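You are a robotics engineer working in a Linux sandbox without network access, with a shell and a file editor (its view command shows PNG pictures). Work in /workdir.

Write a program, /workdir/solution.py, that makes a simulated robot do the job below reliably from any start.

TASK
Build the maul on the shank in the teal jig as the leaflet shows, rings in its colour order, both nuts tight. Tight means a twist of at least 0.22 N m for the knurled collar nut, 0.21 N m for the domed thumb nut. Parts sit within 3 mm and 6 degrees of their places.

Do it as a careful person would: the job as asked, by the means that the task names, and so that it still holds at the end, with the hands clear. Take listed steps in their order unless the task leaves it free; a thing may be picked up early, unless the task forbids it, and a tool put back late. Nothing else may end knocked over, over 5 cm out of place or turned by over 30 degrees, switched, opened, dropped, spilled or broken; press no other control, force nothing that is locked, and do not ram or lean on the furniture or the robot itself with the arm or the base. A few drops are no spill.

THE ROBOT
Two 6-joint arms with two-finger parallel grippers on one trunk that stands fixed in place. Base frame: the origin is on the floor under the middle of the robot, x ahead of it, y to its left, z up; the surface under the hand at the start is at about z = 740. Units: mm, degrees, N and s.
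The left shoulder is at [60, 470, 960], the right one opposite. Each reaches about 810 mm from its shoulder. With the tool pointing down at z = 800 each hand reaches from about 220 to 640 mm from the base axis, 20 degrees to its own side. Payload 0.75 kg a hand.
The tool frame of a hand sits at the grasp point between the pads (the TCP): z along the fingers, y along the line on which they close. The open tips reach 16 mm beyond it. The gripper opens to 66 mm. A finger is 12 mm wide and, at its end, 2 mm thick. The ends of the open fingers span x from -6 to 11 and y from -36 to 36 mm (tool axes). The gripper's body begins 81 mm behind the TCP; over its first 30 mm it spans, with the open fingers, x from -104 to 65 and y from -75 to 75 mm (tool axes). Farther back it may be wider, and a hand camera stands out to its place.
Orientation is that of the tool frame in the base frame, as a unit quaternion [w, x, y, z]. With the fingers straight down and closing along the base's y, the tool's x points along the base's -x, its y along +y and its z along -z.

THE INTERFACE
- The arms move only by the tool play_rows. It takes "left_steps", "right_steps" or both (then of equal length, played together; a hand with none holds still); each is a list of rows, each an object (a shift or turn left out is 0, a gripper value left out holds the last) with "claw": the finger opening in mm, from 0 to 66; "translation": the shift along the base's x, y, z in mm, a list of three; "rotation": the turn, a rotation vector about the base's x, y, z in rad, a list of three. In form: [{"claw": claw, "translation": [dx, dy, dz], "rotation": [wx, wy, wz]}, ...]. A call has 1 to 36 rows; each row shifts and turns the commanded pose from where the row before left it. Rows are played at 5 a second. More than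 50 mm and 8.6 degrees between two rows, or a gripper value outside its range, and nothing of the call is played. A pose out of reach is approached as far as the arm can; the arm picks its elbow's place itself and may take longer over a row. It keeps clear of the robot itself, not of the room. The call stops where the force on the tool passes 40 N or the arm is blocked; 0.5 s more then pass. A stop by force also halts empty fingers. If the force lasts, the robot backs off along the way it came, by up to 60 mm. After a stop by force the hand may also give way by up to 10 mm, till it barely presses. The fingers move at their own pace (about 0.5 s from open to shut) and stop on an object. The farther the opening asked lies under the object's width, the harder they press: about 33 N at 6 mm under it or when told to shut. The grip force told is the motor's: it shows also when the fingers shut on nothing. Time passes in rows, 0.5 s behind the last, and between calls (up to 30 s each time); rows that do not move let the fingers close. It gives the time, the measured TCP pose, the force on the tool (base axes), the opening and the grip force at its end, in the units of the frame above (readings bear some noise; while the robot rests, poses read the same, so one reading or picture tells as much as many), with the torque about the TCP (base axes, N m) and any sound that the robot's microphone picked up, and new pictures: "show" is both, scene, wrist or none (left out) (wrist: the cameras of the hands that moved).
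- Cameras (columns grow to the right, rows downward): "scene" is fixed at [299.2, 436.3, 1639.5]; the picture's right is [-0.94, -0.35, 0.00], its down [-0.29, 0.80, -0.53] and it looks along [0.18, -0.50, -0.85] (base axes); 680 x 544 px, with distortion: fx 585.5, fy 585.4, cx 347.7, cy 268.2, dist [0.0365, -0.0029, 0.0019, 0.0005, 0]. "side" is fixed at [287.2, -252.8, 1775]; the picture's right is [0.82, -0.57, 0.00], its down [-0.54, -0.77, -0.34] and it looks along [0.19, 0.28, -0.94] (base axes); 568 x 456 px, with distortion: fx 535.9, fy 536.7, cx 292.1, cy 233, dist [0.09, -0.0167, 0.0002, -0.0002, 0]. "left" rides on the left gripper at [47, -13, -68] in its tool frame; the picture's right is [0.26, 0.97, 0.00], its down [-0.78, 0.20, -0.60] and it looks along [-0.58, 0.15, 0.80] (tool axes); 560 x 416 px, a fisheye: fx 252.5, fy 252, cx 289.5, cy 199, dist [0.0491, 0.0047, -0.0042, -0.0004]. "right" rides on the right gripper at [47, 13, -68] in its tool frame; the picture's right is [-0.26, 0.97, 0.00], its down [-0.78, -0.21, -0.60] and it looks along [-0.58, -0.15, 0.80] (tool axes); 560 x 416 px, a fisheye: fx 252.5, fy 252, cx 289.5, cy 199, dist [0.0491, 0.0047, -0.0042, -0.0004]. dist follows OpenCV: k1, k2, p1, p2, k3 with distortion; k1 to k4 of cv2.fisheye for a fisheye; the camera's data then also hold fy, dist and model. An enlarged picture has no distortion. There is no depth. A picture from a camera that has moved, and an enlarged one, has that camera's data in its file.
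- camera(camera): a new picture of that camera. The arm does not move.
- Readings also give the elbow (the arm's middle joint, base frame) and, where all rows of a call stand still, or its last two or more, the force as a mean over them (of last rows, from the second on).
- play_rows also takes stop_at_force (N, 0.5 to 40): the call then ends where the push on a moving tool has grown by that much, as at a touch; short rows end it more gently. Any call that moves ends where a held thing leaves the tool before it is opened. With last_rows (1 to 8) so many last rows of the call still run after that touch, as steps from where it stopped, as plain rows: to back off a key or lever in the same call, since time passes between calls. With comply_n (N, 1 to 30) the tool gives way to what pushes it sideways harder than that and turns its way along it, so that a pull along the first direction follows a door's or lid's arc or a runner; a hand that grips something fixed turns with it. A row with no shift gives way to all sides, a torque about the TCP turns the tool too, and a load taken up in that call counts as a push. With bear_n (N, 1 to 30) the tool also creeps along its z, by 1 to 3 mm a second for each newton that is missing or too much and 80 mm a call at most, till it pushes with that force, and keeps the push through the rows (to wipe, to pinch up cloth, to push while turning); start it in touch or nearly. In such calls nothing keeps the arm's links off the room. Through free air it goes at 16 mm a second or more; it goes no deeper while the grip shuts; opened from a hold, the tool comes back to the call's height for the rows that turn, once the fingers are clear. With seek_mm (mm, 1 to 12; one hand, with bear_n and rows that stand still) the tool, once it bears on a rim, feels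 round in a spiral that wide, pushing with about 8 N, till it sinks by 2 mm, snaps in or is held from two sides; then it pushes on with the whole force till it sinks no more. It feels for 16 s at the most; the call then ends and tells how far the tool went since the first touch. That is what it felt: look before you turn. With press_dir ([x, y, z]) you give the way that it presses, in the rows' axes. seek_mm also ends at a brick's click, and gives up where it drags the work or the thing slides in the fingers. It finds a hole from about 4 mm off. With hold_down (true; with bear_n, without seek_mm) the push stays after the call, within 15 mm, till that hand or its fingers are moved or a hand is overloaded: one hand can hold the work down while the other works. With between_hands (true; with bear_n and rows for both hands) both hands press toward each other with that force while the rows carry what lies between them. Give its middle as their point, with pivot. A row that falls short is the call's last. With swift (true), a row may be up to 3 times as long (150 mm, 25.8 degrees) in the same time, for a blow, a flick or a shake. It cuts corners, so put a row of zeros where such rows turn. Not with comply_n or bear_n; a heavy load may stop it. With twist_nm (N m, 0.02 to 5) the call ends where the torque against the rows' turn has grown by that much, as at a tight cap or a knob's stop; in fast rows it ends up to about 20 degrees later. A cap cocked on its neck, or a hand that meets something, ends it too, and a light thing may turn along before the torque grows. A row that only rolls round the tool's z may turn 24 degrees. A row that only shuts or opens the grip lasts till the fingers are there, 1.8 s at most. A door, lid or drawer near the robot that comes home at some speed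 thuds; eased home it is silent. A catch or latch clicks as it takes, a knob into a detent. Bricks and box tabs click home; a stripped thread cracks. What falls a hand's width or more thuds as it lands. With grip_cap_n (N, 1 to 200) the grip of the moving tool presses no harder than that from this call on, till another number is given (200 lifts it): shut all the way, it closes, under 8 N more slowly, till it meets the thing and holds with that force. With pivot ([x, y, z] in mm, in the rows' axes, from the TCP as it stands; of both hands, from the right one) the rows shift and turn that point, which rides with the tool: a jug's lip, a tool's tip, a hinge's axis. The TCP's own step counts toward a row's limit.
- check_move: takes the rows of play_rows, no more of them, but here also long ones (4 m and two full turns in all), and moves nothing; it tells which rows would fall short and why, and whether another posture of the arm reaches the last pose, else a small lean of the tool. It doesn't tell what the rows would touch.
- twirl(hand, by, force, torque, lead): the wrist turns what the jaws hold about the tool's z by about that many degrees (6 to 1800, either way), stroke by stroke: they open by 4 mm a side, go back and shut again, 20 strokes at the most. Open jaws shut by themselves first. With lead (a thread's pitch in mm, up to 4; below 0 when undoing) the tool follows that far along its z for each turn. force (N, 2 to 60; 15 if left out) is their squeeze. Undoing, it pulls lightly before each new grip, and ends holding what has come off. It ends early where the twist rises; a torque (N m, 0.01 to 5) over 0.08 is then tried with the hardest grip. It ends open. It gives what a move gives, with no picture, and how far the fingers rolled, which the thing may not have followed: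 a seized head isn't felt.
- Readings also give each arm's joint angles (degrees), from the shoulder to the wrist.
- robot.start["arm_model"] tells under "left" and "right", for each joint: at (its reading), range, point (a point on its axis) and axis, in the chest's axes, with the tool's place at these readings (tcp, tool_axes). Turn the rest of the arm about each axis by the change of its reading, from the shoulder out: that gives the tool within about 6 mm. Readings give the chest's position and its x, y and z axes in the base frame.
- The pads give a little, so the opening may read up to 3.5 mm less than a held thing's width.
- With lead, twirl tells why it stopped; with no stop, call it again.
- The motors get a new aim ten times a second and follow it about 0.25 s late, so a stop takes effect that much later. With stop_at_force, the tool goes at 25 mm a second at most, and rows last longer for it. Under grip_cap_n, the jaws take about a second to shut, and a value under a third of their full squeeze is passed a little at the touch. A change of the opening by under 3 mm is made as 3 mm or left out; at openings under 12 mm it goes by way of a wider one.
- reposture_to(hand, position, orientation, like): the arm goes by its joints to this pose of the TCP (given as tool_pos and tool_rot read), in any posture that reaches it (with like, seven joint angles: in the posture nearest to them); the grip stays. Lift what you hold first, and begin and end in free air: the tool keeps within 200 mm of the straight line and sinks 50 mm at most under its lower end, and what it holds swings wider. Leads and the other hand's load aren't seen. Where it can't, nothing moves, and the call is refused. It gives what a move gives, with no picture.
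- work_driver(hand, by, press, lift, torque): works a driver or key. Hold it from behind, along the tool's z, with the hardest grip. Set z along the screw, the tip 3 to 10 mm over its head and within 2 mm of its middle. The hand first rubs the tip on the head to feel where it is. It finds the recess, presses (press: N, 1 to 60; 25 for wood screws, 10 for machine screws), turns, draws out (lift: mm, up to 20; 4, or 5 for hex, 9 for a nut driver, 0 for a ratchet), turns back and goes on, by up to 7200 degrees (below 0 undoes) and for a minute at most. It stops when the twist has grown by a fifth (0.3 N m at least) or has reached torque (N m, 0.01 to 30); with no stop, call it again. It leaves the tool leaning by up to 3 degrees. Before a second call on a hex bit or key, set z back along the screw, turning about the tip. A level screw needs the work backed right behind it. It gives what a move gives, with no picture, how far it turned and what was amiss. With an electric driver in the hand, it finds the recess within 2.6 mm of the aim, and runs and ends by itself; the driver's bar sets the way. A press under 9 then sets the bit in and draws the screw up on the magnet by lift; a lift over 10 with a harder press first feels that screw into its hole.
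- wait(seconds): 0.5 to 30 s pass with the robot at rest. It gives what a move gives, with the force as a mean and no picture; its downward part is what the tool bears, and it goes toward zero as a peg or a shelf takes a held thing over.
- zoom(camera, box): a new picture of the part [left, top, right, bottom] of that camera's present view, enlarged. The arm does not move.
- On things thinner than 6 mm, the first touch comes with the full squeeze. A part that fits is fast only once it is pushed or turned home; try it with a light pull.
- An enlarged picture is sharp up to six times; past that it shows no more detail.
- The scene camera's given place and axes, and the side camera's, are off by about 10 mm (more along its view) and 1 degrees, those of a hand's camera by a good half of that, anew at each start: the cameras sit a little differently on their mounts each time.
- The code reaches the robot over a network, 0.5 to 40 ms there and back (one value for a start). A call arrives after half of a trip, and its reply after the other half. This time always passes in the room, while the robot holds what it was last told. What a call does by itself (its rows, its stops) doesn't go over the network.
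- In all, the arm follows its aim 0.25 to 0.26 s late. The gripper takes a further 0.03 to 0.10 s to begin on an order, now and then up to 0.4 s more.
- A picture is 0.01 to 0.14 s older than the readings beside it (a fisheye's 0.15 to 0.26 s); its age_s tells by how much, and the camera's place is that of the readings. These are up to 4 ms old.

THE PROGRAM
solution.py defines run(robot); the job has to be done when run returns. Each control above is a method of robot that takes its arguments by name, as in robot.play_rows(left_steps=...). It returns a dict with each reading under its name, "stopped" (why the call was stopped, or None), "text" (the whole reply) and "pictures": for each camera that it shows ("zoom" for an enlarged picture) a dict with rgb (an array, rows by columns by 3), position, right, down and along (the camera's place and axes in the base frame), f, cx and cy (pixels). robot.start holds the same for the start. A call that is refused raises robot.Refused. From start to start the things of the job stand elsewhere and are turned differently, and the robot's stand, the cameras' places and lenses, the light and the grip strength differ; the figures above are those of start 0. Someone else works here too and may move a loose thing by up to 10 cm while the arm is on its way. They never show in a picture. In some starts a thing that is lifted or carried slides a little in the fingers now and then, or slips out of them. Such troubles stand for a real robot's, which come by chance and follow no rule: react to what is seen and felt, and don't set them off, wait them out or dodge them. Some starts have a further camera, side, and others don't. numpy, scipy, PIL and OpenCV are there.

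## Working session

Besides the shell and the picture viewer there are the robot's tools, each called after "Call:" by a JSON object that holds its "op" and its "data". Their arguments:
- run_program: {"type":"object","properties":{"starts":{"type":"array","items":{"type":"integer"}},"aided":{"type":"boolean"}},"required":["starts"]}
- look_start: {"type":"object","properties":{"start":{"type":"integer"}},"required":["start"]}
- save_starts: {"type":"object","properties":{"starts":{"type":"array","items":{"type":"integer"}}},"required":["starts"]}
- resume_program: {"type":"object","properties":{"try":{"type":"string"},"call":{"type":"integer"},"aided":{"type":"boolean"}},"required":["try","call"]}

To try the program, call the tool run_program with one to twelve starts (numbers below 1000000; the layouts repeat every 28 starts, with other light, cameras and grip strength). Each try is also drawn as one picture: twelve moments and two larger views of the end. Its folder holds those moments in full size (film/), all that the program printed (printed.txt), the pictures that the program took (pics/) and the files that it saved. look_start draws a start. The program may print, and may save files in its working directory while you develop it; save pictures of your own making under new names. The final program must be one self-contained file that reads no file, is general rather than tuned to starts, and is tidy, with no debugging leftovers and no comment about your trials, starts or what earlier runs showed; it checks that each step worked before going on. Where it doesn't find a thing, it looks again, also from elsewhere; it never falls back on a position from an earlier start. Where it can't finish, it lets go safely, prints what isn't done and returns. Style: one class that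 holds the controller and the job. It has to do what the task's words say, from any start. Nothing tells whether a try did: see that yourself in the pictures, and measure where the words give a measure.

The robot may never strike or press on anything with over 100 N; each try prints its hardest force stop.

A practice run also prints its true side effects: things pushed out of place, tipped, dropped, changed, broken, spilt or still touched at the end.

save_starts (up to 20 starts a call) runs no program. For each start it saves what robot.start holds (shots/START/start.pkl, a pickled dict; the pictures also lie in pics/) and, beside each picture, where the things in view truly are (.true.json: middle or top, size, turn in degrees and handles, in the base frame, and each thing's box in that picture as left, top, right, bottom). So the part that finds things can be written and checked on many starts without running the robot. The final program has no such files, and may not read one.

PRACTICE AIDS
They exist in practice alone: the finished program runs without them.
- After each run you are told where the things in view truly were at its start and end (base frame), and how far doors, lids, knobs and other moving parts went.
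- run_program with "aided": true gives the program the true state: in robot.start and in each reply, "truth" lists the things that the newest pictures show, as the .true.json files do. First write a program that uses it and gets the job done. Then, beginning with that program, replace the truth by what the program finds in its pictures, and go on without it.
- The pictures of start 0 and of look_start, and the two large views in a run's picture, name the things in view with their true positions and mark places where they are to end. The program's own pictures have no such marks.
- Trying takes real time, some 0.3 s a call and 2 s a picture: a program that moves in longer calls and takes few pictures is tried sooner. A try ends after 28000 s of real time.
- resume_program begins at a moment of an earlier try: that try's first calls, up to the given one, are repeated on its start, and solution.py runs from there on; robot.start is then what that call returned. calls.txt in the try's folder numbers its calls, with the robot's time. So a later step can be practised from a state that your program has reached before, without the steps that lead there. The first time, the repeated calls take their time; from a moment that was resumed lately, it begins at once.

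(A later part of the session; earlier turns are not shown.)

```bash
cd /workdir; mkdir -p dev; cat > dev/summ.py <<'E'
import json,pickle,numpy as np,glob,sys
for s in range(40):
    try: st=pickle.load(open(f'shots/{s}/start.pkl','rb'))
    except Exception as e: print(s,e); continue
    th={}
    for f in glob.glob(f'shots/{s}/pics/*.true.json'):
        for t in json.load(open(f))['things']:
            th[(t['name'],tuple(t['centre']))]=t
    print('==',s,list(st['pictures']), np.round(st['pictures']['scene']['position']),st['pictures']['scene']['rgb'].shape, st['left_tool_pos'],st['right_tool_pos'],st['chest position'] if 'chest position' in st else '')
    print('   ','; '.join(f"{t['name'].replace(' leather ring','')} {[int(v) for v in t['centre']]} {[int(v) for v in t['size']][1:]}" for t in th.values()))
st=pickle.load(open('shots/0/start.pkl','rb'))
for k,v in st.items():
    if k!='pictures': print(k,v)
print({k:(v if k!='rgb' else v.shape) for k,v in st['pictures']['left'].items()})
E
python3 dev/summ.py
```

```text
== 0 ['scene', 'right', 'left', 'side'] [ 299.  436. 1640.] (544, 680, 3) [270.5, 100.0, 1068.2] [371.3, -189.7, 1019.4] [-0.0, 0.1, 960.2]
    maul head [616, -247, 776] [52, 60]; steel head washer [594, -373, 757] [46, 6]; black [528, 132, 751] [34, 10]; red [468, 265, 751] [34, 10]; brown [597, 194, 751] [34, 10]; beige [460, 70, 751] [34, 10]; brown [534, 262, 751] [34, 10]; beige [594, 130, 751] [34, 10]; brown [462, 135, 751] [34, 10]; red [525, 67, 751] [34, 10]; black [600, 259, 751] [34, 10]; pommel ring [507, -289, 750] [36, 9]; knurled collar nut [519, -218, 754] [36, 16]; domed thumb nut [495, -358, 756] [28, 20]; maul shank [515, -80, 856] [37, 205]; maul jig [515, -80, 752] [110, 24]
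== 1 ['scene', 'right', 'left', 'side'] [ 335.  866. 1738.] (544, 680, 3) [308.1, 174.5, 1103.6] [368.6, -195.3, 1019.7] [-0.1, -0.0, 960.0]
    maul head [594, -238, 776] [52, 60]; steel head washer [592, -366, 757] [46, 6]; black [504, 126, 751] [34, 10]; red [466, 267, 751] [34, 10]; brown [582, 177, 751] [34, 10]; beige [426, 76, 751] [34, 10]; brown [530, 254, 751] [34, 10]; beige [569, 113, 751] [34, 10]; brown [439, 140, 751] [34, 10]; red [491, 63, 751] [34, 10]; black [595, 240, 751] [34, 10]; pommel ring [493, -296, 750] [36, 9]; knurled collar nut [494, -224, 754] [36, 16]; domed thumb nut [492, -366, 756] [28, 20]; maul shank [515, -80, 856] [37, 205]; maul jig [515, -80, 752] [110, 24]
== 2 ['scene', 'right', 'left', 'side'] [ 262.  462. 1601.] (544, 680, 3) [373.8, 185.8, 1019.6] [332.3, -118.1, 1019.6] [-0.0, 0.1, 960.0]
    maul head [577, -284, 776] [52, 60]; steel head washer [572, -411, 757] [46, 6]; black [524, 127, 751] [34, 10]; red [480, 266, 751] [34, 10]; brown [599, 181, 751] [34, 10]; beige [448, 73, 751] [34, 10]; brown [545, 255, 751] [34, 10]; beige [589, 117, 751] [34, 10]; brown [459, 138, 751] [34, 10]; red [514, 63, 751] [34, 10]; black [610, 245, 751] [34, 10]; pommel ring [475, -339, 750] [36, 9]; knurled collar nut [478, -267, 754] [36, 16]; domed thumb nut [472, -409, 756] [28, 20]; maul shank [515, -80, 856] [37, 205]; blue [469, 202, 751] [34, 10]
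== 3 ['scene', 'right', 'left', 'side'] [ 218.  386. 1668.] (544, 680, 3) [332.6, 117.1, 1019.4] [322.0, -144.2, 1019.5] [0.0, -0.2, 960.1]
    maul head [594, -329, 776] [52, 60]; steel head washer [551, -449, 757] [46, 6]; black [517, 133, 751] [34, 10]; red [452, 263, 751] [34, 10]; brown [584, 197, 751] [34, 10]; beige [451, 68, 751] [34, 10]; brown [518, 263, 751] [34, 10]; beige [583, 132, 751] [34, 10]; brown [451, 133, 751] [34, 10]; red [517, 68, 751] [34, 10]; black [584, 262, 751] [34, 10]; pommel ring [479, -352, 750] [36, 9]; knurled collar nut [503, -284, 754] [36, 16]; domed thumb nut [456, -418, 756] [28, 20]; maul shank [515, -80, 856] [37, 205]; blue [452, 198, 751] [34, 10]
== 4 ['scene', 'right', 'left', 'side'] [ 429.  587. 1515.] (544, 680, 3) [322.6, 143.9, 1019.7] [315.9, -156.0, 1069.8] [-0.0, -0.0, 959.9]
    maul head [554, -240, 776] [52, 60]; steel head washer [591, -363, 757] [46, 6]; black [524, 135, 751] [34, 10]; red [470, 270, 751] [34, 10]; brown [595, 193, 751] [34, 10]; beige [452, 76, 751] [34, 10]; brown [536, 264, 751] [34, 10]; beige [589, 129, 751] [34, 10]; brown [458, 141, 751] [34, 10]; red [518, 70, 751] [34, 10]; black [601, 258, 751] [34, 10]; pommel ring [476, -326, 750] [36, 9]; knurled collar nut [455, -257, 754] [36, 16]; domed thumb nut [496, -393, 756] [28, 20]; blue [464, 206, 751] [34, 10]; maul shank [515, -80, 856] [37, 205]
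== 5 ['scene', 'right', 'left', 'side'] [  15.  822. 1619.] (544, 680, 3) [325.7, 716.2, 1011.5] [310.8, -167.6, 1055.4] [0.1, 0.3, 960.0]
    maul head [579, -272, 776] [52, 60]; steel head washer [560, -398, 757] [46, 6]; black [561, 135, 751] [34, 10]; red [482, 257, 751] [34, 10]; brown [620, 206, 751] [34, 10]; beige [502, 63, 751] [34, 10]; brown [547, 264, 751] [34, 10]; beige [627, 142, 751] [34, 10]; brown [495, 128, 751] [34, 10]; red [568, 70, 751] [34, 10]; black [613, 271, 751] [34, 10]; pommel ring [471, -316, 750] [36, 9]; knurled collar nut [482, -245, 754] [36, 16]; domed thumb nut [461, -385, 756] [28, 20]; maul shank [515, -80, 856] [37, 205]; maul jig [515, -80, 752] [110, 24]
== 6 ['scene', 'right', 'left', 'side'] [ 623.  523. 1560.] (544, 680, 3) [336.1, 106.1, 1018.8] [332.1, -119.8, 1019.2] [0.1, 0.1, 959.9]
    maul head [594, -289, 776] [52, 60]; steel head washer [529, -399, 757] [46, 6]; black [526, 130, 751] [34, 10]; red [497, 273, 751] [34, 10]; brown [607, 175, 751] [34, 10]; beige [445, 85, 751] [34, 10]; brown [560, 255, 751] [34, 10]; beige [590, 113, 751] [34, 10]; brown [462, 147, 751] [34, 10]; red [509, 67, 751] [34, 10]; black [624, 238, 751] [34, 10]; pommel ring [477, -290, 750] [36, 9]; knurled collar nut [514, -228, 754] [36, 16]; domed thumb nut [442, -350, 756] [28, 20]; maul shank [515, -80, 856] [37, 205]; blue [480, 210, 751] [34, 10]
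== 7 ['scene', 'right', 'left', 'side'] [  93.  583. 1916.] (544, 680, 3) [328.5, 129.2, 1019.4] [306.8, -175.9, 1113.5] [-0.0, -0.1, 959.9]
    maul head [611, -302, 776] [52, 60]; steel head washer [578, -426, 757] [46, 6]; black [512, 125, 751] [34, 10]; red [460, 262, 751] [34, 10]; brown [585, 183, 751] [34, 10]; beige [440, 68, 751] [34, 10]; brown [526, 255, 751] [34, 10]; beige [578, 118, 751] [34, 10]; brown [447, 132, 751] [34, 10]; red [506, 61, 751] [34, 10]; black [592, 248, 751] [34, 10]; pommel ring [499, -334, 750] [36, 9]; knurled collar nut [517, -265, 754] [36, 16]; domed thumb nut [480, -402, 756] [28, 20]; blue [453, 197, 751] [34, 10]; green [519, 190, 751] [34, 10]
== 8 ['scene', 'right', 'left', 'side'] [ 148.  451. 1608.] (544, 680, 3) [335.2, 109.6, 1018.8] [328.6, -126.5, 1057.0] [0.0, -0.1, 960.1]
    maul head [570, -294, 776] [52, 60]; steel head washer [545, -420, 757] [46, 6]; black [528, 138, 751] [34, 10]; red [419, 235, 751] [34, 10]; brown [566, 223, 751] [34, 10]; beige [490, 53, 751] [34, 10]; brown [481, 259, 751] [34, 10]; beige [590, 162, 751] [34, 10]; brown [467, 114, 751] [34, 10]; red [552, 77, 751] [34, 10]; black [542, 283, 751] [34, 10]; pommel ring [460, -334, 750] [36, 9]; knurled collar nut [474, -263, 754] [36, 16]; domed thumb nut [447, -403, 756] [28, 20]; blue [443, 174, 751] [34, 10]; maul shank [515, -80, 856] [37, 205]
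== 9 ['scene', 'right', 'left', 'side'] [ 243.  649. 1389.] (544, 680, 3) [311.7, 167.1, 1054.1] [311.9, -165.8, 1089.8] [0.0, -0.0, 960.1]
    maul head [567, -239, 776] [52, 60]; steel head washer [617, -357, 757] [46, 6]; black [524, 129, 751] [34, 10]; red [444, 251, 751] [34, 10]; brown [582, 201, 751] [34, 10]; beige [465, 57, 751] [34, 10]; brown [510, 258, 751] [34, 10]; beige [589, 136, 751] [34, 10]; brown [458, 122, 751] [34, 10]; red [531, 64, 751] [34, 10]; black [575, 265, 751] [34, 10]; pommel ring [498, -333, 750] [36, 9]; knurled collar nut [470, -267, 754] [36, 16]; domed thumb nut [525, -398, 756] [28, 20]; blue [451, 187, 751] [34, 10]; maul shank [515, -80, 856] [37, 205]
== 10 ['scene', 'right', 'left', 'side'] [  72.  833. 1634.] (544, 680, 3) [321.8, 719.6, 1010.3] [271.6, -98.7, 1068.9] [-0.0, 0.1, 960.2]
    maul head [589, -259, 776] [52, 60]; steel head washer [549, -381, 757] [46, 6]; black [552, 130, 751] [34, 10]; red [503, 267, 751] [34, 10]; brown [625, 186, 751] [34, 10]; beige [478, 74, 751] [34, 10]; brown [569, 259, 751] [34, 10]; beige [617, 121, 751] [34, 10]; brown [486, 138, 751] [34, 10]; red [543, 65, 751] [34, 10]; black [634, 250, 751] [34, 10]; pommel ring [475, -285, 750] [36, 9]; knurled collar nut [497, -217, 754] [36, 16]; domed thumb nut [454, -352, 756] [28, 20]; maul shank [515, -80, 856] [37, 205]; maul jig [515, -80, 752] [110, 24]
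== 11 ['scene', 'right', 'left', 'side'] [ 119.  602. 1371.] (544, 680, 3) [270.5, 101.9, 1085.4] [261.4, -121.6, 1077.0] [0.1, -0.1, 959.8]
    maul head [570, -236, 776] [52, 60]; steel head washer [600, -361, 757] [46, 6]; black [525, 133, 751] [34, 10]; red [473, 270, 751] [34, 10]; brown [597, 191, 751] [34, 10]; beige [452, 76, 751] [34, 10]; brown [539, 263, 751] [34, 10]; beige [590, 126, 751] [34, 10]; brown [459, 141, 751] [34, 10]; red [518, 69, 751] [34, 10]; black [604, 256, 751] [34, 10]; pommel ring [487, -318, 750] [36, 9]; knurled collar nut [470, -248, 754] [36, 16]; domed thumb nut [503, -386, 756] [28, 20]; maul shank [515, -80, 856] [37, 205]; blue [466, 205, 751] [34, 10]
== 12 ['scene', 'right', 'left', 'side'] [  40.  918. 2180.] (544, 680, 3) [372.1, 188.2, 1019.3] [323.6, -140.7, 1019.4] [-0.0, 0.2, 959.9]
    maul head [532, -287, 776] [52, 60]; steel head washer [577, -407, 757] [46, 6]; black [539, 139, 751] [34, 10]; red [469, 267, 751] [34, 10]; brown [603, 206, 751] [34, 10]; beige [475, 72, 751] [34, 10]; brown [535, 269, 751] [34, 10]; beige [605, 141, 751] [34, 10]; brown [473, 137, 751] [34, 10]; red [541, 74, 751] [34, 10]; black [601, 271, 751] [34, 10]; pommel ring [459, -378, 750] [36, 9]; knurled collar nut [434, -311, 754] [36, 16]; domed thumb nut [484, -444, 756] [28, 20]; blue [471, 202, 751] [34, 10]; maul shank [515, -80, 856] [37, 205]
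== 13 ['scene', 'right', 'left', 'side'] [ 318.  679. 1381.] (544, 680, 3) [338.8, 98.9, 1018.9] [317.2, -153.4, 1061.4] [-0.0, 0.1, 960.1]
    maul head [593, -306, 776] [52, 60]; steel head washer [595, -434, 757] [46, 6]; black [508, 126, 751] [34, 10]; red [470, 267, 751] [34, 10]; brown [586, 176, 751] [34, 10]; beige [430, 76, 751] [34, 10]; brown [535, 254, 751] [34, 10]; beige [573, 113, 751] [34, 10]; brown [444, 140, 751] [34, 10]; red [495, 63, 751] [34, 10]; black [599, 240, 751] [34, 10]; pommel ring [494, -368, 750] [36, 9]; knurled collar nut [493, -296, 754] [36, 16]; domed thumb nut [495, -438, 756] [28, 20]; blue [457, 203, 751] [34, 10]; maul shank [515, -80, 856] [37, 205]
== 14 ['scene', 'right', 'left', 'side'] [ 495.  764. 1859.] (544, 680, 3) [339.9, 93.9, 1018.9] [321.1, -146.9, 1066.3] [0.1, 0.1, 960.1]
    maul head [597, -327, 776] [52, 60]; steel head washer [559, -450, 757] [46, 6]; black [556, 136, 751] [34, 10]; red [457, 243, 751] [34, 10]; brown [602, 217, 751] [34, 10]; beige [510, 56, 751] [34, 10]; brown [520, 261, 751] [34, 10]; beige [619, 154, 751] [34, 10]; brown [492, 118, 751] [34, 10]; red [574, 74, 751] [34, 10]; black [584, 279, 751] [34, 10]; pommel ring [484, -355, 750] [36, 9]; knurled collar nut [505, -286, 754] [36, 16]; domed thumb nut [463, -422, 756] [28, 20]; blue [475, 181, 751] [34, 10]; maul shank [515, -80, 856] [37, 205]
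== 15 ['scene', 'right', 'left', 'side'] [ 197.  360. 1670.] (544, 680, 3) [334.6, 111.8, 1019.4] [323.2, -140.7, 1019.4] [0.2, -0.1, 960.3]
    maul head [529, -269, 776] [52, 60]; steel head washer [572, -390, 757] [46, 6]; black [525, 135, 751] [34, 10]; red [446, 257, 751] [34, 10]; brown [584, 207, 751] [34, 10]; beige [467, 63, 751] [34, 10]; brown [511, 264, 751] [34, 10]; beige [591, 142, 751] [34, 10]; brown [460, 128, 751] [34, 10]; red [532, 70, 751] [34, 10]; black [577, 271, 751] [34, 10]; pommel ring [455, -359, 750] [36, 9]; knurled collar nut [431, -291, 754] [36, 16]; domed thumb nut [478, -425, 756] [28, 20]; maul shank [515, -80, 856] [37, 205]; blue [453, 192, 751] [34, 10]
== 16 ['scene', 'right', 'left', 'side'] [-158.  680. 2091.] (544, 680, 3) [330.1, 711.0, 1007.3] [321.1, -145.2, 1041.6] [-0.2, 0.0, 960.1]
    maul head [592, -302, 776] [52, 60]; steel head washer [552, -424, 757] [46, 6]; black [562, 127, 751] [34, 10]; red [487, 252, 751] [34, 10]; brown [623, 197, 751] [34, 10]; beige [502, 57, 751] [34, 10]; brown [552, 257, 751] [34, 10]; beige [628, 132, 751] [34, 10]; brown [497, 122, 751] [34, 10]; red [567, 62, 751] [34, 10]; black [618, 262, 751] [34, 10]; pommel ring [478, -328, 750] [36, 9]; knurled collar nut [501, -260, 754] [36, 16]; domed thumb nut [456, -395, 756] [28, 20]; maul shank [515, -80, 856] [37, 205]; maul jig [515, -80, 752] [110, 24]
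== 17 ['scene', 'right', 'left', 'side'] [-118.  -26. 1499.] (544, 680, 3) [314.2, 162.0, 1092.3] [320.8, -147.4, 1043.3] [0.0, -0.0, 959.9]
    maul head [593, -262, 776] [52, 60]; steel head washer [581, -389, 757] [46, 6]; black [540, 133, 751] [34, 10]; red [474, 263, 751] [34, 10]; brown [606, 198, 751] [34, 10]; beige [474, 68, 751] [34, 10]; brown [540, 263, 751] [34, 10]; beige [606, 133, 751] [34, 10]; brown [474, 133, 751] [34, 10]; red [540, 68, 751] [34, 10]; black [606, 263, 751] [34, 10]; pommel ring [488, -312, 750] [36, 9]; knurled collar nut [495, -240, 754] [36, 16]; domed thumb nut [481, -382, 756] [28, 20]; maul shank [515, -80, 856] [37, 205]; maul jig [515, -80, 752] [110, 24]
== 18 ['scene', 'right', 'left', 'side'] [ 377.  630. 1450.] (544, 680, 3) [313.1, 164.9, 1094.9] [373.4, -183.7, 1019.6] [0.1, 0.0, 959.9]
    maul head [571, -233, 776] [52, 60]; steel head washer [607, -356, 757] [46, 6]; black [528, 128, 751] [34, 10]; red [455, 254, 751] [34, 10]; brown [590, 196, 751] [34, 10]; beige [465, 59, 751] [34, 10]; brown [521, 258, 751] [34, 10]; beige [594, 131, 751] [34, 10]; brown [462, 124, 751] [34, 10]; red [531, 63, 751] [34, 10]; black [587, 261, 751] [34, 10]; pommel ring [492, -318, 750] [36, 9]; knurled collar nut [472, -249, 754] [36, 16]; domed thumb nut [511, -386, 756] [28, 20]; maul shank [515, -80, 856] [37, 205]; maul jig [515, -80, 752] [110, 24]
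== 19 ['scene', 'right', 'left', 'side'] [ 251.  419. 1635.] (544, 680, 3) [334.6, 112.1, 1019.1] [330.8, -121.4, 1019.2] [0.1, 0.1, 960.0]
    maul head [564, -276, 776] [52, 60]; steel head washer [612, -395, 757] [46, 6]; black [561, 133, 751] [34, 10]; red [491, 261, 751] [34, 10]; brown [625, 200, 751] [34, 10]; beige [496, 66, 751] [34, 10]; brown [557, 263, 751] [34, 10]; beige [626, 135, 751] [34, 10]; brown [495, 131, 751] [34, 10]; red [562, 68, 751] [34, 10]; black [623, 265, 751] [34, 10]; pommel ring [493, -369, 750] [36, 9]; knurled collar nut [467, -302, 754] [36, 16]; domed thumb nut [519, -434, 756] [28, 20]; maul shank [515, -80, 856] [37, 205]; blue [493, 196, 751] [34, 10]
== 20 ['scene', 'right', 'left', 'side'] [ 274.  502. 1575.] (544, 680, 3) [364.7, 202.0, 1019.6] [317.2, -155.2, 1049.5] [0.1, 0.2, 960.1]
    maul head [611, -259, 776] [52, 60]; steel head washer [582, -384, 757] [46, 6]; black [558, 138, 751] [34, 10]; red [517, 278, 751] [34, 10]; brown [635, 190, 751] [34, 10]; beige [481, 86, 751] [34, 10]; brown [582, 266, 751] [34, 10]; beige [623, 126, 751] [34, 10]; brown [493, 150, 751] [34, 10]; red [546, 74, 751] [34, 10]; black [646, 254, 751] [34, 10]; pommel ring [500, -294, 750] [36, 9]; knurled collar nut [517, -224, 754] [36, 16]; domed thumb nut [484, -363, 756] [28, 20]; blue [505, 214, 751] [34, 10]; maul shank [515, -80, 856] [37, 205]
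== 21 ['scene', 'right', 'left', 'side'] [ 491.  532. 1568.] (544, 680, 3) [335.6, 109.8, 1019.2] [264.7, -115.4, 1083.8] [0.0, -0.0, 960.0]
    maul head [592, -312, 776] [52, 60]; steel head washer [526, -421, 757] [46, 6]; black [518, 127, 751] [34, 10]; red [481, 268, 751] [34, 10]; brown [596, 177, 751] [34, 10]; beige [440, 77, 751] [34, 10]; brown [545, 254, 751] [34, 10]; beige [583, 113, 751] [34, 10]; brown [454, 141, 751] [34, 10]; red [505, 63, 751] [34, 10]; black [610, 240, 751] [34, 10]; pommel ring [475, -312, 750] [36, 9]; knurled collar nut [512, -250, 754] [36, 16]; domed thumb nut [439, -372, 756] [28, 20]; blue [467, 204, 751] [34, 10]; maul shank [515, -80, 856] [37, 205]
< truncated lines 45-48 >
...nk [515, -80, 856] [37, 205]; blue [444, 178, 751] [34, 10]
== 24 ['scene', 'right', 'left', 'side'] [  12. 1116. 1990.] (544, 680, 3) [275.3, 86.2, 1091.2] [260.3, -126.2, 1081.9] [0.0, 0.2, 960.0]
    maul head [610, -315, 776] [52, 60]; steel head washer [584, -440, 757] [46, 6]; black [553, 136, 751] [34, 10]; red [459, 247, 751] [34, 10]; brown [602, 214, 751] [34, 10]; beige [503, 57, 751] [34, 10]; brown [523, 262, 751] [34, 10]; beige [617, 151, 751] [34, 10]; brown [488, 121, 751] [34, 10]; red [567, 72, 751] [34, 10]; black [587, 277, 751] [34, 10]; pommel ring [500, -353, 750] [36, 9]; knurled collar nut [514, -283, 754] [36, 16]; domed thumb nut [485, -422, 756] [28, 20]; maul shank [515, -80, 856] [37, 205]; blue [474, 184, 751] [34, 10]
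== 25 ['scene', 'right', 'left', 'side'] [ 155.  828. 1702.] (544, 680, 3) [333.2, 710.1, 1080.6] [269.3, -103.9, 1077.6] [-0.1, -0.0, 959.9]
    maul head [596, -309, 776] [52, 60]; steel head washer [604, -436, 757] [46, 6]; black [543, 137, 751] [34, 10]; red [468, 262, 751] [34, 10]; brown [604, 207, 751] [34, 10]; beige [482, 68, 751] [34, 10]; brown [534, 267, 751] [34, 10]; beige [609, 142, 751] [34, 10]; brown [477, 133, 751] [34, 10]; red [548, 73, 751] [34, 10]; black [600, 272, 751] [34, 10]; pommel ring [500, -375, 750] [36, 9]; knurled collar nut [495, -303, 754] [36, 16]; domed thumb nut [504, -445, 756] [28, 20]; maul shank [515, -80, 856] [37, 205]; maul jig [515, -80, 752] [110, 24]
== 26 ['scene', 'right', 'left', 'side'] [ 398.  670. 1385.] (544, 680, 3) [320.7, 148.6, 1019.7] [311.5, -166.1, 1108.0] [0.1, -0.0, 959.9]
    maul head [581, -311, 776] [52, 60]; steel head washer [511, -418, 757] [46, 6]; black [560, 134, 751] [34, 10]; red [505, 269, 751] [34, 10]; brown [631, 193, 751] [34, 10]; beige [488, 75, 751] [34, 10]; brown [571, 263, 751] [34, 10]; beige [625, 128, 751] [34, 10]; brown [494, 139, 751] [34, 10]; red [554, 69, 751] [34, 10]; black [637, 257, 751] [34, 10]; pommel ring [465, -306, 750] [36, 9]; knurled collar nut [504, -246, 754] [36, 16]; domed thumb nut [426, -365, 756] [28, 20]; blue [500, 204, 751] [34, 10]; maul shank [515, -80, 856] [37, 205]
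== 27 ['scene', 'right', 'left', 'side'] [ 472.  572. 1534.] (544, 680, 3) [335.1, 110.7, 1018.7] [326.4, -133.8, 1019.7] [0.1, -0.1, 960.0]
    maul head [601, -269, 776] [52, 60]; steel head washer [560, -390, 757] [46, 6]; black [515, 130, 751] [34, 10]; red [458, 264, 751] [34, 10]; brown [585, 191, 751] [34, 10]; beige [445, 69, 751] [34, 10]; brown [524, 260, 751] [34, 10]; beige [581, 126, 751] [34, 10]; brown [450, 134, 751] [34, 10]; red [511, 65, 751] [34, 10]; black [590, 255, 751] [34, 10]; pommel ring [487, -294, 750] [36, 9]; knurled collar nut [510, -225, 754] [36, 16]; domed thumb nut [464, -360, 756] [28, 20]; maul shank [515, -80, 856] [37, 205]; blue [454, 199, 751] [34, 10]
== 28 ['scene', 'right', 'left', 'side'] [ 358.  681. 1380.] (544, 680, 3) [331.2, 121.7, 1054.1] [335.4, -107.2, 1018.8] [0.2, -0.0, 960.2]
    maul head [616, -247, 776] [52, 60]; steel head washer [593, -373, 757] [46, 6]; black [528, 132, 751] [34, 10]; red [468, 265, 751] [34, 10]; brown [597, 194, 751] [34, 10]; beige [460, 70, 751] [34, 10]; brown [534, 262, 751] [34, 10]; beige [594, 129, 751] [34, 10]; brown [462, 135, 751] [34, 10]; red [525, 67, 751] [34, 10]; black [600, 259, 751] [34, 10]; pommel ring [507, -289, 750] [36, 9]; knurled collar nut [519, -218, 754] [36, 16]; domed thumb nut [495, -358, 756] [28, 20]; maul shank [515, -80, 856] [37, 205]; maul jig [515, -80, 752] [110, 24]
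== 29 ['scene', 'right', 'left', 'side'] [ 523.  662. 1433.] (544, 680, 3) [371.4, 190.8, 1019.6] [314.8, -160.6, 1106.5] [0.0, -0.0, 960.1]
    maul head [594, -238, 776] [52, 60]; steel head washer [592, -366, 757] [46, 6]; black [504, 126, 751] [34, 10]; red [466, 267, 751] [34, 10]; brown [582, 177, 751] [34, 10]; beige [426, 76, 751] [34, 10]; brown [530, 254, 751] [34, 10]; beige [569, 113, 751] [34, 10]; brown [439, 140, 751] [34, 10]; red [491, 63, 751] [34, 10]; black [595, 240, 751] [34, 10]; pommel ring [493, -296, 750] [36, 9]; knurled collar nut [494, -224, 754] [36, 16]; domed thumb nut [492, -366, 756] [28, 20]; blue [453, 203, 751] [34, 10]; green [517, 190, 751] [34, 10]
== 30 ['scene', 'right', 'left', 'side'] [  15.  739. 1698.] (544, 680, 3) [329.7, 713.8, 1061.1] [317.0, -155.7, 1044.1] [0.0, 0.1, 960.0]
    maul head [577, -284, 776] [52, 60]; steel head washer [572, -411, 757] [46, 6]; black [524, 127, 751] [34, 10]; red [480, 266, 751] [34, 10]; brown [599, 181, 751] [34, 10]; beige [448, 73, 751] [34, 10]; brown [545, 255, 751] [34, 10]; beige [589, 117, 751] [34, 10]; brown [459, 138, 751] [34, 10]; red [514, 63, 751] [34, 10]; black [610, 245, 751] [34, 10]; pommel ring [475, -339, 750] [36, 9]; knurled collar nut [478, -267, 754] [36, 16]; domed thumb nut [472, -409, 756] [28, 20]; maul shank [515, -80, 856] [37, 205]; maul jig [515, -80, 752] [110, 24]
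== 31 ['scene', 'right', 'left', 'side'] [ 309.  398. 1684.] (544, 680, 3) [323.3, 141.6, 1019.5] [305.2, -178.6, 1074.3] [0.1, -0.2, 960.0]
    maul head [594, -329, 776] [52, 60]; steel head washer [551, -449, 757] [46, 6]; black [517, 133, 751] [34, 10]; red [452, 263, 751] [34, 10]; brown [584, 197, 751] [34, 10]; beige [451, 68, 751] [34, 10]; brown [518, 263, 751] [34, 10]; beige [583, 132, 751] [34, 10]; brown [451, 133, 751] [34, 10]; red [517, 68, 751] [34, 10]; black [584, 262, 751] [34, 10]; pommel ring [479, -352, 750] [36, 9]; knurled collar nut [503, -284, 754] [36, 16]; domed thumb nut [456, -418, 756] [28, 20]; blue [452, 198, 751] [34, 10]; green [518, 198, 751] [34, 10]
== 32 ['scene', 'right', 'left', 'side'] [ 316.  454. 1625.] (544, 680, 3) [323.2, 142.5, 1040.6] [334.3, -110.9, 1042.1] [-0.1, -0.1, 960.0]
    maul head [554, -240, 776] [52, 60]; steel head washer [591, -363, 757] [46, 6]; black [524, 135, 751] [34, 10]; red [470, 270, 751] [34, 10]; brown [595, 193, 751] [34, 10]; beige [452, 76, 751] [34, 10]; brown [536, 264, 751] [34, 10]; beige [589, 129, 751] [34, 10]; brown [458, 141, 751] [34, 10]; red [518, 70, 751] [34, 10]; black [601, 258, 751] [34, 10]; pommel ring [476, -326, 750] [36, 9]; knurled collar nut [455, -257, 754] [36, 16]; domed thumb nut [496, -393, 756] [28, 20]; maul shank [515, -80, 856] [37, 205]; blue [464, 206, 751] [34, 10]
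== 33 ['scene', 'right', 'left', 'side'] [ 185. -610. 1571.] (544, 680, 3) [315.4, 160.3, 1091.1] [262.8, -119.1, 1068.9] [0.0, 0.0, 960.0]
    maul head [579, -272, 776] [52, 60]; steel head washer [560, -398, 757] [46, 6]; black [561, 135, 751] [34, 10]; red [482, 257, 751] [34, 10]; brown [620, 206, 751] [34, 10]; beige [502, 63, 751] [34, 10]; brown [547, 264, 751] [34, 10]; beige [627, 142, 751] [34, 10]; brown [495, 128, 751] [34, 10]; red [568, 70, 751] [34, 10]; black [613, 271, 751] [34, 10]; pommel ring [471, -316, 750] [36, 9]; knurled collar nut [482, -245, 754] [36, 16]; domed thumb nut [461, -385, 756] [28, 20]; maul shank [515, -80, 856] [37, 205]; blue [488, 192, 751] [34, 10]
== 34 ['scene', 'right', 'left', 'side'] [ 658.  490. 1582.] (544, 680, 3) [325.5, 136.0, 1020.0] [326.4, -135.0, 1058.4] [0.0, -0.1, 960.0]
    maul head [594, -289, 776] [52, 60]; steel head washer [529, -399, 757] [46, 6]; black [526, 130, 751] [34, 10]; red [497, 273, 751] [34, 10]; brown [607, 175, 751] [34, 10]; beige [445, 85, 751] [34, 10]; brown [560, 255, 751] [34, 10]; beige [590, 113, 751] [34, 10]; brown [462, 147, 751] [34, 10]; red [509, 67, 751] [34, 10]; black [624, 238, 751] [34, 10]; pommel ring [477, -290, 750] [36, 9]; knurled collar nut [514, -228, 754] [36, 16]; domed thumb nut [442, -350, 756] [28, 20]; maul shank [515, -80, 856] [37, 205]; blue [480, 210, 751] [34, 10]
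== 35 ['scene', 'right', 'left', 'side'] [ 634.  564. 1519.] (544, 680, 3) [266.3, 112.7, 1078.5] [329.9, -124.9, 1019.6] [0.1, 0.0, 960.1]
    maul head [611, -302, 776] [52, 60]; steel head washer [578, -426, 757] [46, 6]; black [512, 125, 751] [34, 10]; red [460, 262, 751] [34, 10]; brown [585, 183, 751] [34, 10]; beige [440, 68, 751] [34, 10]; brown [526, 255, 751] [34, 10]; beige [578, 118, 751] [34, 10]; brown [447, 132, 751] [34, 10]; red [506, 61, 751] [34, 10]; black [592, 248, 751] [34, 10]; pommel ring [499, -334, 750] [36, 9]; knurled collar nut [517, -265, 754] [36, 16]; domed thumb nut [480, -402, 756] [28, 20]; maul shank [515, -80, 856] [37, 205]; maul jig [515, -80, 752] [110, 24]
== 36 ['scene', 'right', 'left', 'side'] [ 208.  583. 1504.] (544, 680, 3) [266.3, 112.8, 1091.0] [370.3, -190.4, 1019.7] [-0.1, 0.1, 960.0]
    maul head [570, -294, 776] [52, 60]; steel head washer [545, -420, 757] [46, 6]; black [528, 138, 751] [34, 10]; red [419, 235, 751] [34, 10]; brown [566, 223, 751] [34, 10]; beige [490, 54, 751] [34, 10]; brown [480, 259, 751] [34, 10]; beige [589, 162, 751] [34, 10]; brown [467, 114, 751] [34, 10]; red [552, 78, 751] [34, 10]; black [542, 283, 751] [34, 10]; pommel ring [460, -334, 750] [36, 9]; knurled collar nut [474, -263, 754] [36, 16]; domed thumb nut [447, -402, 756] [28, 20]; maul shank [515, -80, 856] [37, 205]; maul jig [515, -80, 752] [110, 24]
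== 37 ['scene', 'right', 'left', 'side'] [ 299.  658. 1398.] (544, 680, 3) [312.0, 167.1, 1090.7] [322.4, -143.9, 1019.9] [0.1, -0.1, 959.8]
    maul head [567, -239, 776] [52, 60]; steel head washer [617, -357, 757] [46, 6]; black [524, 129, 751] [34, 10]; red [444, 251, 751] [34, 10]; brown [582, 201, 751] [34, 10]; beige [465, 57, 751] [34, 10]; brown [510, 258, 751] [34, 10]; beige [589, 136, 751] [34, 10]; brown [458, 122, 751] [34, 10]; red [531, 64, 751] [34, 10]; black [575, 265, 751] [34, 10]; pommel ring [498, -333, 750] [36, 9]; knurled collar nut [470, -267, 754] [36, 16]; domed thumb nut [525, -398, 756] [28, 20]; maul shank [515, -80, 856] [37, 205]; maul jig [515, -80, 752] [110, 24]
== 38 ['scene', 'right', 'left', 'side'] [ 529.  976. 1552.] (544, 680, 3) [326.2, 136.1, 1019.9] [275.5, -86.3, 1087.6] [0.0, -0.1, 960.1]
    maul head [589, -259, 776] [52, 60]; steel head washer [549, -381, 757] [46, 6]; black [552, 130, 751] [34, 10]; red [503, 267, 751] [34, 10]; brown [626, 185, 751] [34, 10]; beige [478, 74, 751] [34, 10]; brown [569, 258, 751] [34, 10]; beige [617, 121, 751] [34, 10]; brown [486, 138, 751] [34, 10]; red [543, 65, 751] [34, 10]; black [634, 250, 751] [34, 10]; pommel ring [475, -285, 750] [36, 9]; knurled collar nut [497, -217, 754] [36, 16]; domed thumb nut [453, -352, 756] [28, 20]; blue [495, 203, 751] [34, 10]; maul shank [515, -80, 856] [37, 205]
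== 39 ['scene', 'right', 'left', 'side'] [ 431.  533. 1573.] (544, 680, 3) [318.1, 153.3, 1020.1] [328.4, -127.8, 1018.9] [-0.1, 0.1, 959.9]
    maul head [570, -236, 776] [52, 60]; steel head washer [600, -361, 757] [46, 6]; black [525, 133, 751] [34, 10]; red [473, 270, 751] [34, 10]; brown [597, 191, 751] [34, 10]; beige [452, 76, 751] [34, 10]; brown [539, 263, 751] [34, 10]; beige [590, 126, 751] [34, 10]; brown [459, 141, 751] [34, 10]; red [518, 69, 751] [34, 10]; black [604, 256, 751] [34, 10]; pommel ring [487, -318, 750] [36, 9]; knurled collar nut [470, -248, 754] [36, 16]; domed thumb nut [503, -386, 756] [28, 20]; maul shank [515, -80, 856] [37, 205]; blue [466, 205, 751] [34, 10]
stopped None
text time: 0.0
left_tool_pos: [270.5, 100.0, 1068.2]
left_tool_rot: [-0.004, 0.001, 1.0, 0.006]
left_contact_force: [0.1, -0.1, -0.1]
left_torque: [0.01, 0.01, -0.02]
left_grip_width: 65.9
left_finger_force: 0.1
left_joint angles: [60.3, 14.1, 0.0, 70.0, 0.1, 96.9, 60.1]
left_elbow: [124.9, 356.9, 1237.2]
right_tool_pos: [371.3, -189.7, 1019.4]
right_tool_rot: [-0.006, -0.002, 1.0, -0.005]
right_contact_force: [-0.5, 0.1, 0.0]
right_torque: [-0.05, 0.03, -0.02]
right_grip_width: 65.9
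right_finger_force: 0.0
right_joint angles: [41.9, 12.4, 0.0, 81.6, 0.1, 86.9, 41.6]
right_elbow: [150.9, -388.0, 1240.0]
chest position: [-0.0, 0.1, 960.2]
chest axes: [[1.0, 0.0004, 0.0], [-0.0004, 1.0, 0.0], [0.0, 0.0, 1.0]]
time 0.0
left_tool_pos [270.5, 100.0, 1068.2]
left_tool_rot [-0.004, 0.001, 1.0, 0.006]
left_contact_force [0.1, -0.1, -0.1]
left_torque [0.01, 0.01, -0.02]
left_grip_width 65.9
left_finger_force 0.1
left_joint angles [60.3, 14.1, 0.0, 70.0, 0.1, 96.9, 60.1]
left_elbow [124.9, 356.9, 1237.2]
right_tool_pos [371.3, -189.7, 1019.4]
right_tool_rot [-0.006, -0.002, 1.0, -0.005]
right_contact_force [-0.5, 0.1, 0.0]
right_torque [-0.05, 0.03, -0.02]
right_grip_width 65.9
right_finger_force 0.0
right_joint angles [41.9, 12.4, 0.0, 81.6, 0.1, 86.9, 41.6]
right_elbow [150.9, -388.0, 1240.0]
chest position [-0.0, 0.1, 960.2]
chest axes [[1.0, 0.0004, 0.0], [-0.0004, 1.0, 0.0], [0.0, 0.0, 1.0]]
arm_model {'left': {'at': [60.31, 14.06, 0.01, 69.96, 0.12, 96.88, 60.11], 'range': [[-175.0, 175.0], [-104.0, 70.0], [0.0, 0.0], [2.0, 178.0], [-175.0, 175.0], [-105.0, 126.0], [-175.0, 175.0]], 'point': [[60.0, 470.0, -48.0], [60.0, 470.0, 0.0], [60.0, 470.0, 0.0], [124.7, 356.5, 276.6], [223.2, 183.7, 297.4], [272.5, 97.3, 307.8], [271.5, 98.7, 203.1]], 'axis': [[0.0, 0.0, -1.0], [0.8687, 0.4953, 0.0], [0.0, 0.0, 0.0], [0.8687, 0.4953, 0.0], [-0.4927, 0.864, -0.1042], [0.8688, 0.4952, -0.002], [0.0096, -0.0126, 0.9999]], 'slides': [False, False, False, False, False, False, False], 'tcp': [270.7, 99.9, 108.1], 'tool_axes': [[-1.0, 0.0028, 0.0088], [0.0029, 0.9999, 0.0126], [-0.0088, 0.0126, -0.9999]]}, 'right': {'at': [41.95, 12.44, 0.0, 81.59, 0.09, 86.9, 41.65], 'range': [[-175.0, 175.0], [-104.0, 70.0], [0.0, 0.0], [2.0, 178.0], [-175.0, 175.0], [-105.0, 126.0],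 [-175.0, 175.0]], 'point': [[60.0, -470.0, -48.1], [60.0, -470.0, 0.0], [60.0, -470.0, 0.0], [151.3, -387.9, 280.1], [299.7, -254.6, 266.1], [373.9, -187.9, 259.0], [372.5, -188.9, 154.3]], 'axis': [[0.0, 0.0, 1.0], [-0.6684, 0.7438, 0.0], [0.0, 0.0, 0.0], [-0.6684, 0.7438, 0.0], [0.7419, 0.6668, -0.0703], [-0.6683, 0.7439, 0.0016], [-0.0132, -0.0097, -0.9999]], 'slides': [False, False, False, False, False, False, False], 'tcp': [371.3, -189.8, 59.3], 'tool_axes': [[-0.9999, -0.0043, 0.0124], [-0.0044, 0.9999, -0.0096], [-0.0124, -0.0097, -0.9999]]}}
{'position': array([ 223.4,   85.9, 1136.3]), 'right': array([-0.2535,  0.9672,  0.0141]), 'down': array([0.7819, 0.1964, 0.5916]), 'along': array([ 0.5695,  0.161 , -0.8061]), 'f': 252.5, 'cx': 289.5, 'cy': 199.0, 'fy': 252.0, 'dist': array([ 0.0491,  0.0047, -0.0042, -0.0004]), 'model': 'fisheye', 'age_s': 0.244, 'rgb': (416, 560, 3)}
```

```bash
cd /workdir; cat > solution.py <<'E'
import numpy as np
def run(robot):
    robot.zoom(camera="scene", box=[20,0,300,320])
    robot.zoom(camera="scene", box=[30,110,150,230])
    robot.zoom(camera="scene", box=[110,10,230,130])
    robot.zoom(camera="scene", box=[280,110,400,230])
    robot.zoom(camera="scene", box=[270,180,390,300])
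    robot.zoom(camera="scene", box=[220,310,340,430])
    robot.zoom(camera="side", box=[350,40,568,330])
    r=robot.zoom(camera="right", box=[280,230,500,410])
    print({k:(v if k!='rgb' else v.shape) for k,v in r['pictures']['zoom'].items()})
    print(r['text'])
E
python3 - <<'E'
import cv2,numpy as np
ims=[cv2.resize(cv2.imread(f'/workdir/shots/{s}/pics/000_scene.png'),(453,363),interpolation=cv2.INTER_AREA) for s in [1,5,6,7,9,12,16,17,24,33,34,38]]
cv2.imwrite('/workdir/dev/m.png',np.vstack([np.hstack(ims[i:i+4]) for i in (0,4,8)]))
E
```

```text
(no output)
```

Call:
{"op": "run_program", "data": {"starts": [0]}}

```text
start 0: the program ran to its end; ended at 0 s after 8 calls; force stops 0; side effects: none; picture: runs/003_start0/film.png
truly, at the start (base frame, mm): maul head middle [616.0, -247.0, 776.0], turned 80.0 degrees; steel head washer middle [594.0, -373.0, 757.0], turned 80.0 degrees; black leather ring middle [528.0, 132.0, 751.0], turned 88.0 degrees; red leather ring middle [468.0, 265.0, 751.0], turned 88.0 degrees; brown leather ring middle [597.0, 194.0, 751.0], turned 88.0 degrees; beige leather ring middle [460.0, 70.0, 751.0], turned 88.0 degrees; brown leather ring middle [534.0, 262.0, 751.0], turned 88.0 degrees; beige leather ring middle [594.0, 130.0, 751.0], turned 88.0 degrees; brown leather ring middle [462.0, 135.0, 751.0], turned 88.0 degrees; red leather ring middle [525.0, 67.0, 751.0], turned 88.0 degrees; black leather ring middle [600.0, 259.0, 751.0], turned 88.0 degrees; pommel ring middle [507.0, -289.0, 750.0], turned 80.0 degrees; knurled collar nut middle [519.0, -218.0, 754.0], turned 80.0 degrees; domed thumb nut middle [495.0, -358.0, 756.0], turned 80.0 degrees; maul shank middle [515.0, -80.0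, 856.0], turned -90.0 degrees; maul jig middle [515.0, -80.0, 752.0], turned -90.0 degrees
truly, at the end (base frame, mm): maul head middle [616.0, -247.0, 776.0], turned 80.0 degrees; steel head washer middle [594.0, -373.0, 757.0], turned 80.0 degrees; black leather ring middle [528.0, 132.0, 751.0], turned 88.0 degrees; red leather ring middle [468.0, 265.0, 751.0], turned 88.0 degrees; brown leather ring middle [597.0, 194.0, 751.0], turned 88.0 degrees; beige leather ring middle [460.0, 70.0, 751.0], turned 88.0 degrees; brown leather ring middle [534.0, 262.0, 751.0], turned 88.0 degrees; beige leather ring middle [594.0, 130.0, 751.0], turned 88.0 degrees; brown leather ring middle [462.0, 135.0, 751.0], turned 88.0 degrees; red leather ring middle [525.0, 67.0, 751.0], turned 88.0 degrees; black leather ring middle [600.0, 259.0, 751.0], turned 88.0 degrees; pommel ring middle [507.0, -289.0, 750.0], turned 80.0 degrees; knurled collar nut middle [519.0, -218.0, 754.0], turned 80.0 degrees; domed thumb nut middle [495.0, -358.0, 756.0], turned 80.0 degrees; maul shank middle [515.0, -80.0, 856.0], turned -90.0 degrees; maul jig middle [515.0, -80.0, 752.0], turned -90.0 degrees
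{'position': array([ 324.3, -176.4, 1087.1]), 'right': array([ 0.2519,  0.9677, -0.0136]), 'down': array([ 0.7842, -0.1959,  0.5887]), 'along': array([ 0.567 , -0.1589, -0.8083]), 'f': 376.3, 'cx': 17.6, 'cy': -15.8, 'age_s': 0.209, 'rgb': (560, 560, 3)}
1.49 times; it has an f, cx and cy of its own
```

View /workdir/dev/m.png

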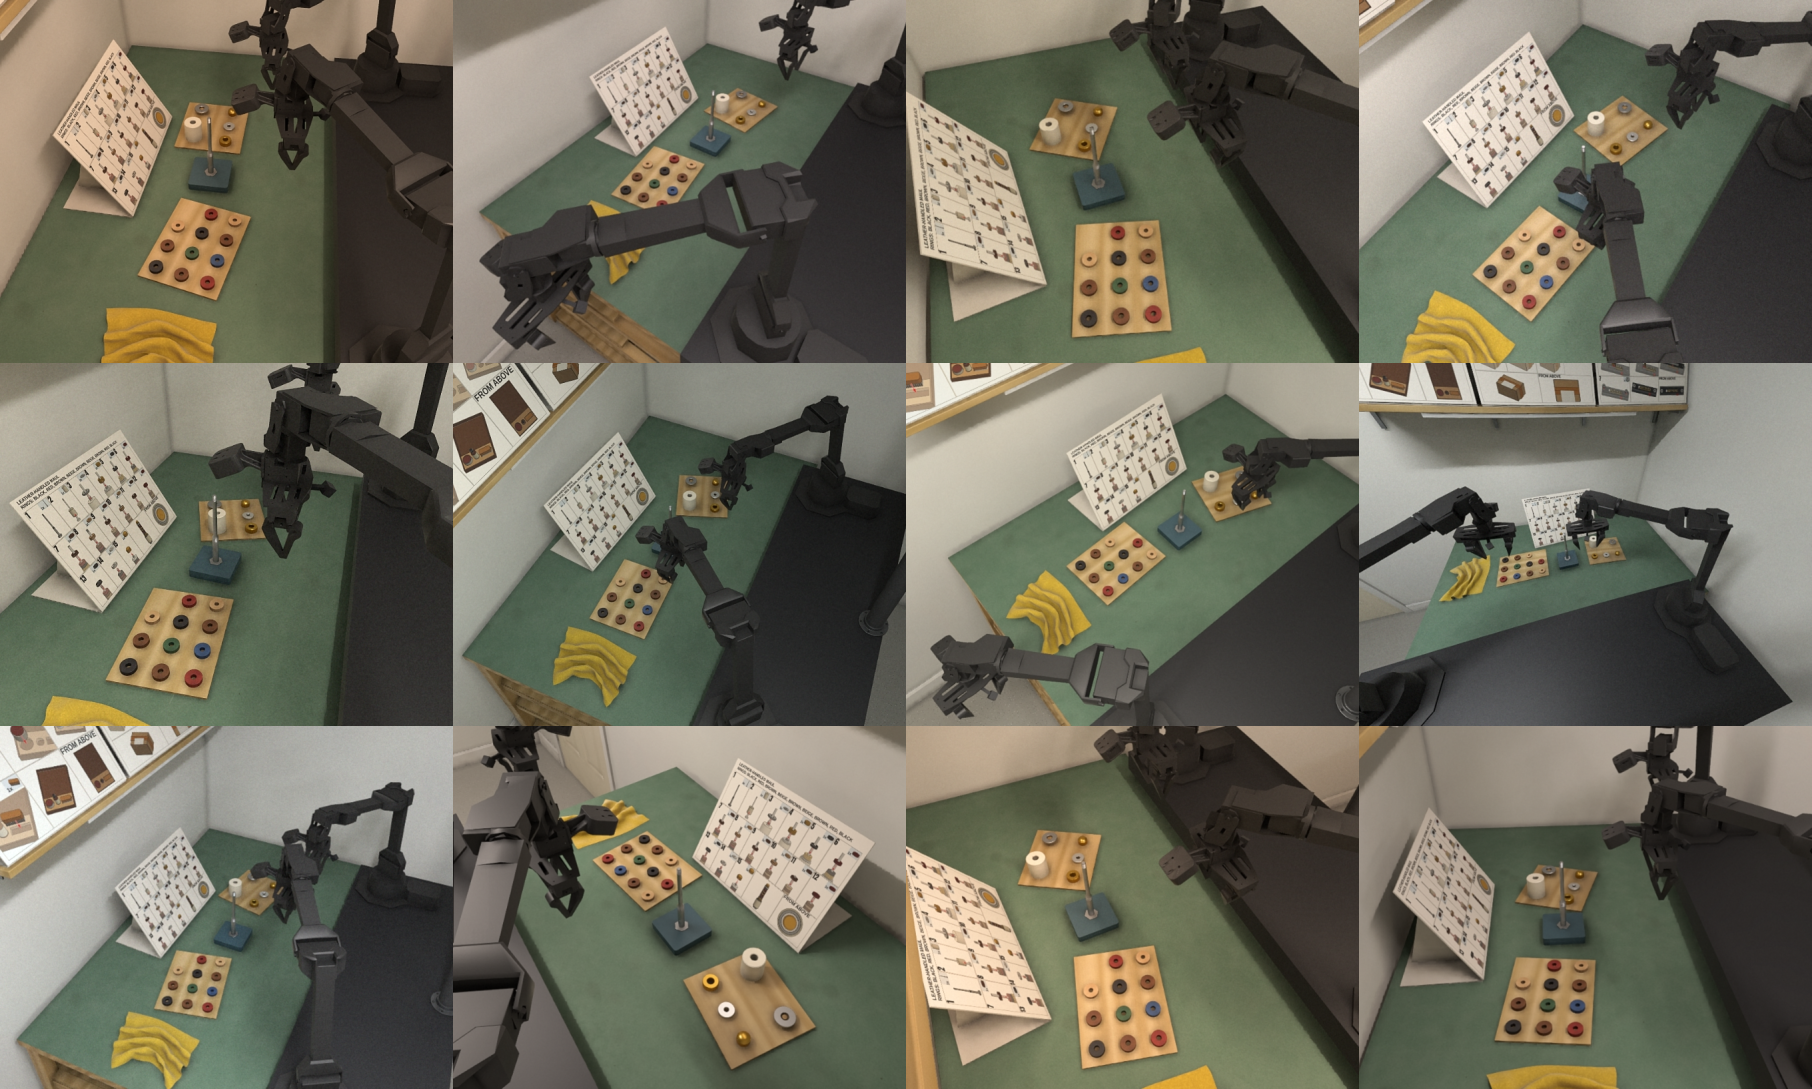

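```bash
cd /workdir; ls runs/003_start0 runs/003_start0/pics; python3 - <<'E'
import cv2,numpy as np,glob
fs=sorted(glob.glob('/workdir/runs/003_start0/pics/*zoom*.png'))
ims=[cv2.imread(f) for f in fs]
print([i.shape for i in ims])
ims=[cv2.resize(i,(680,680)) for i in ims]
cv2.imwrite('/workdir/dev/m.png',np.vstack([np.hstack(ims[i:i+3]) for i in (0,3)]))
E
```

```text
runs/003_start0:
calls.txt
film
film.png
pics
printed.txt
solution.py

runs/003_start0/pics:
000_left.json
000_left.png
000_right.json
000_right.png
000_scene.json
000_scene.png
000_side.json
000_side.png
001_zoom.json
001_zoom.png
002_zoom.json
002_zoom.png
003_zoom.json
003_zoom.png
004_zoom.json
004_zoom.png
005_zoom.json
005_zoom.png
006_zoom.json
006_zoom.png
007_zoom.json
007_zoom.png
008_zoom.json
008_zoom.png
[(545, 680, 3), (545, 680, 3), (545, 680, 3), (545, 680, 3), (545, 680, 3), (545, 680, 3), (453, 568, 3), (560, 560, 3)]
```

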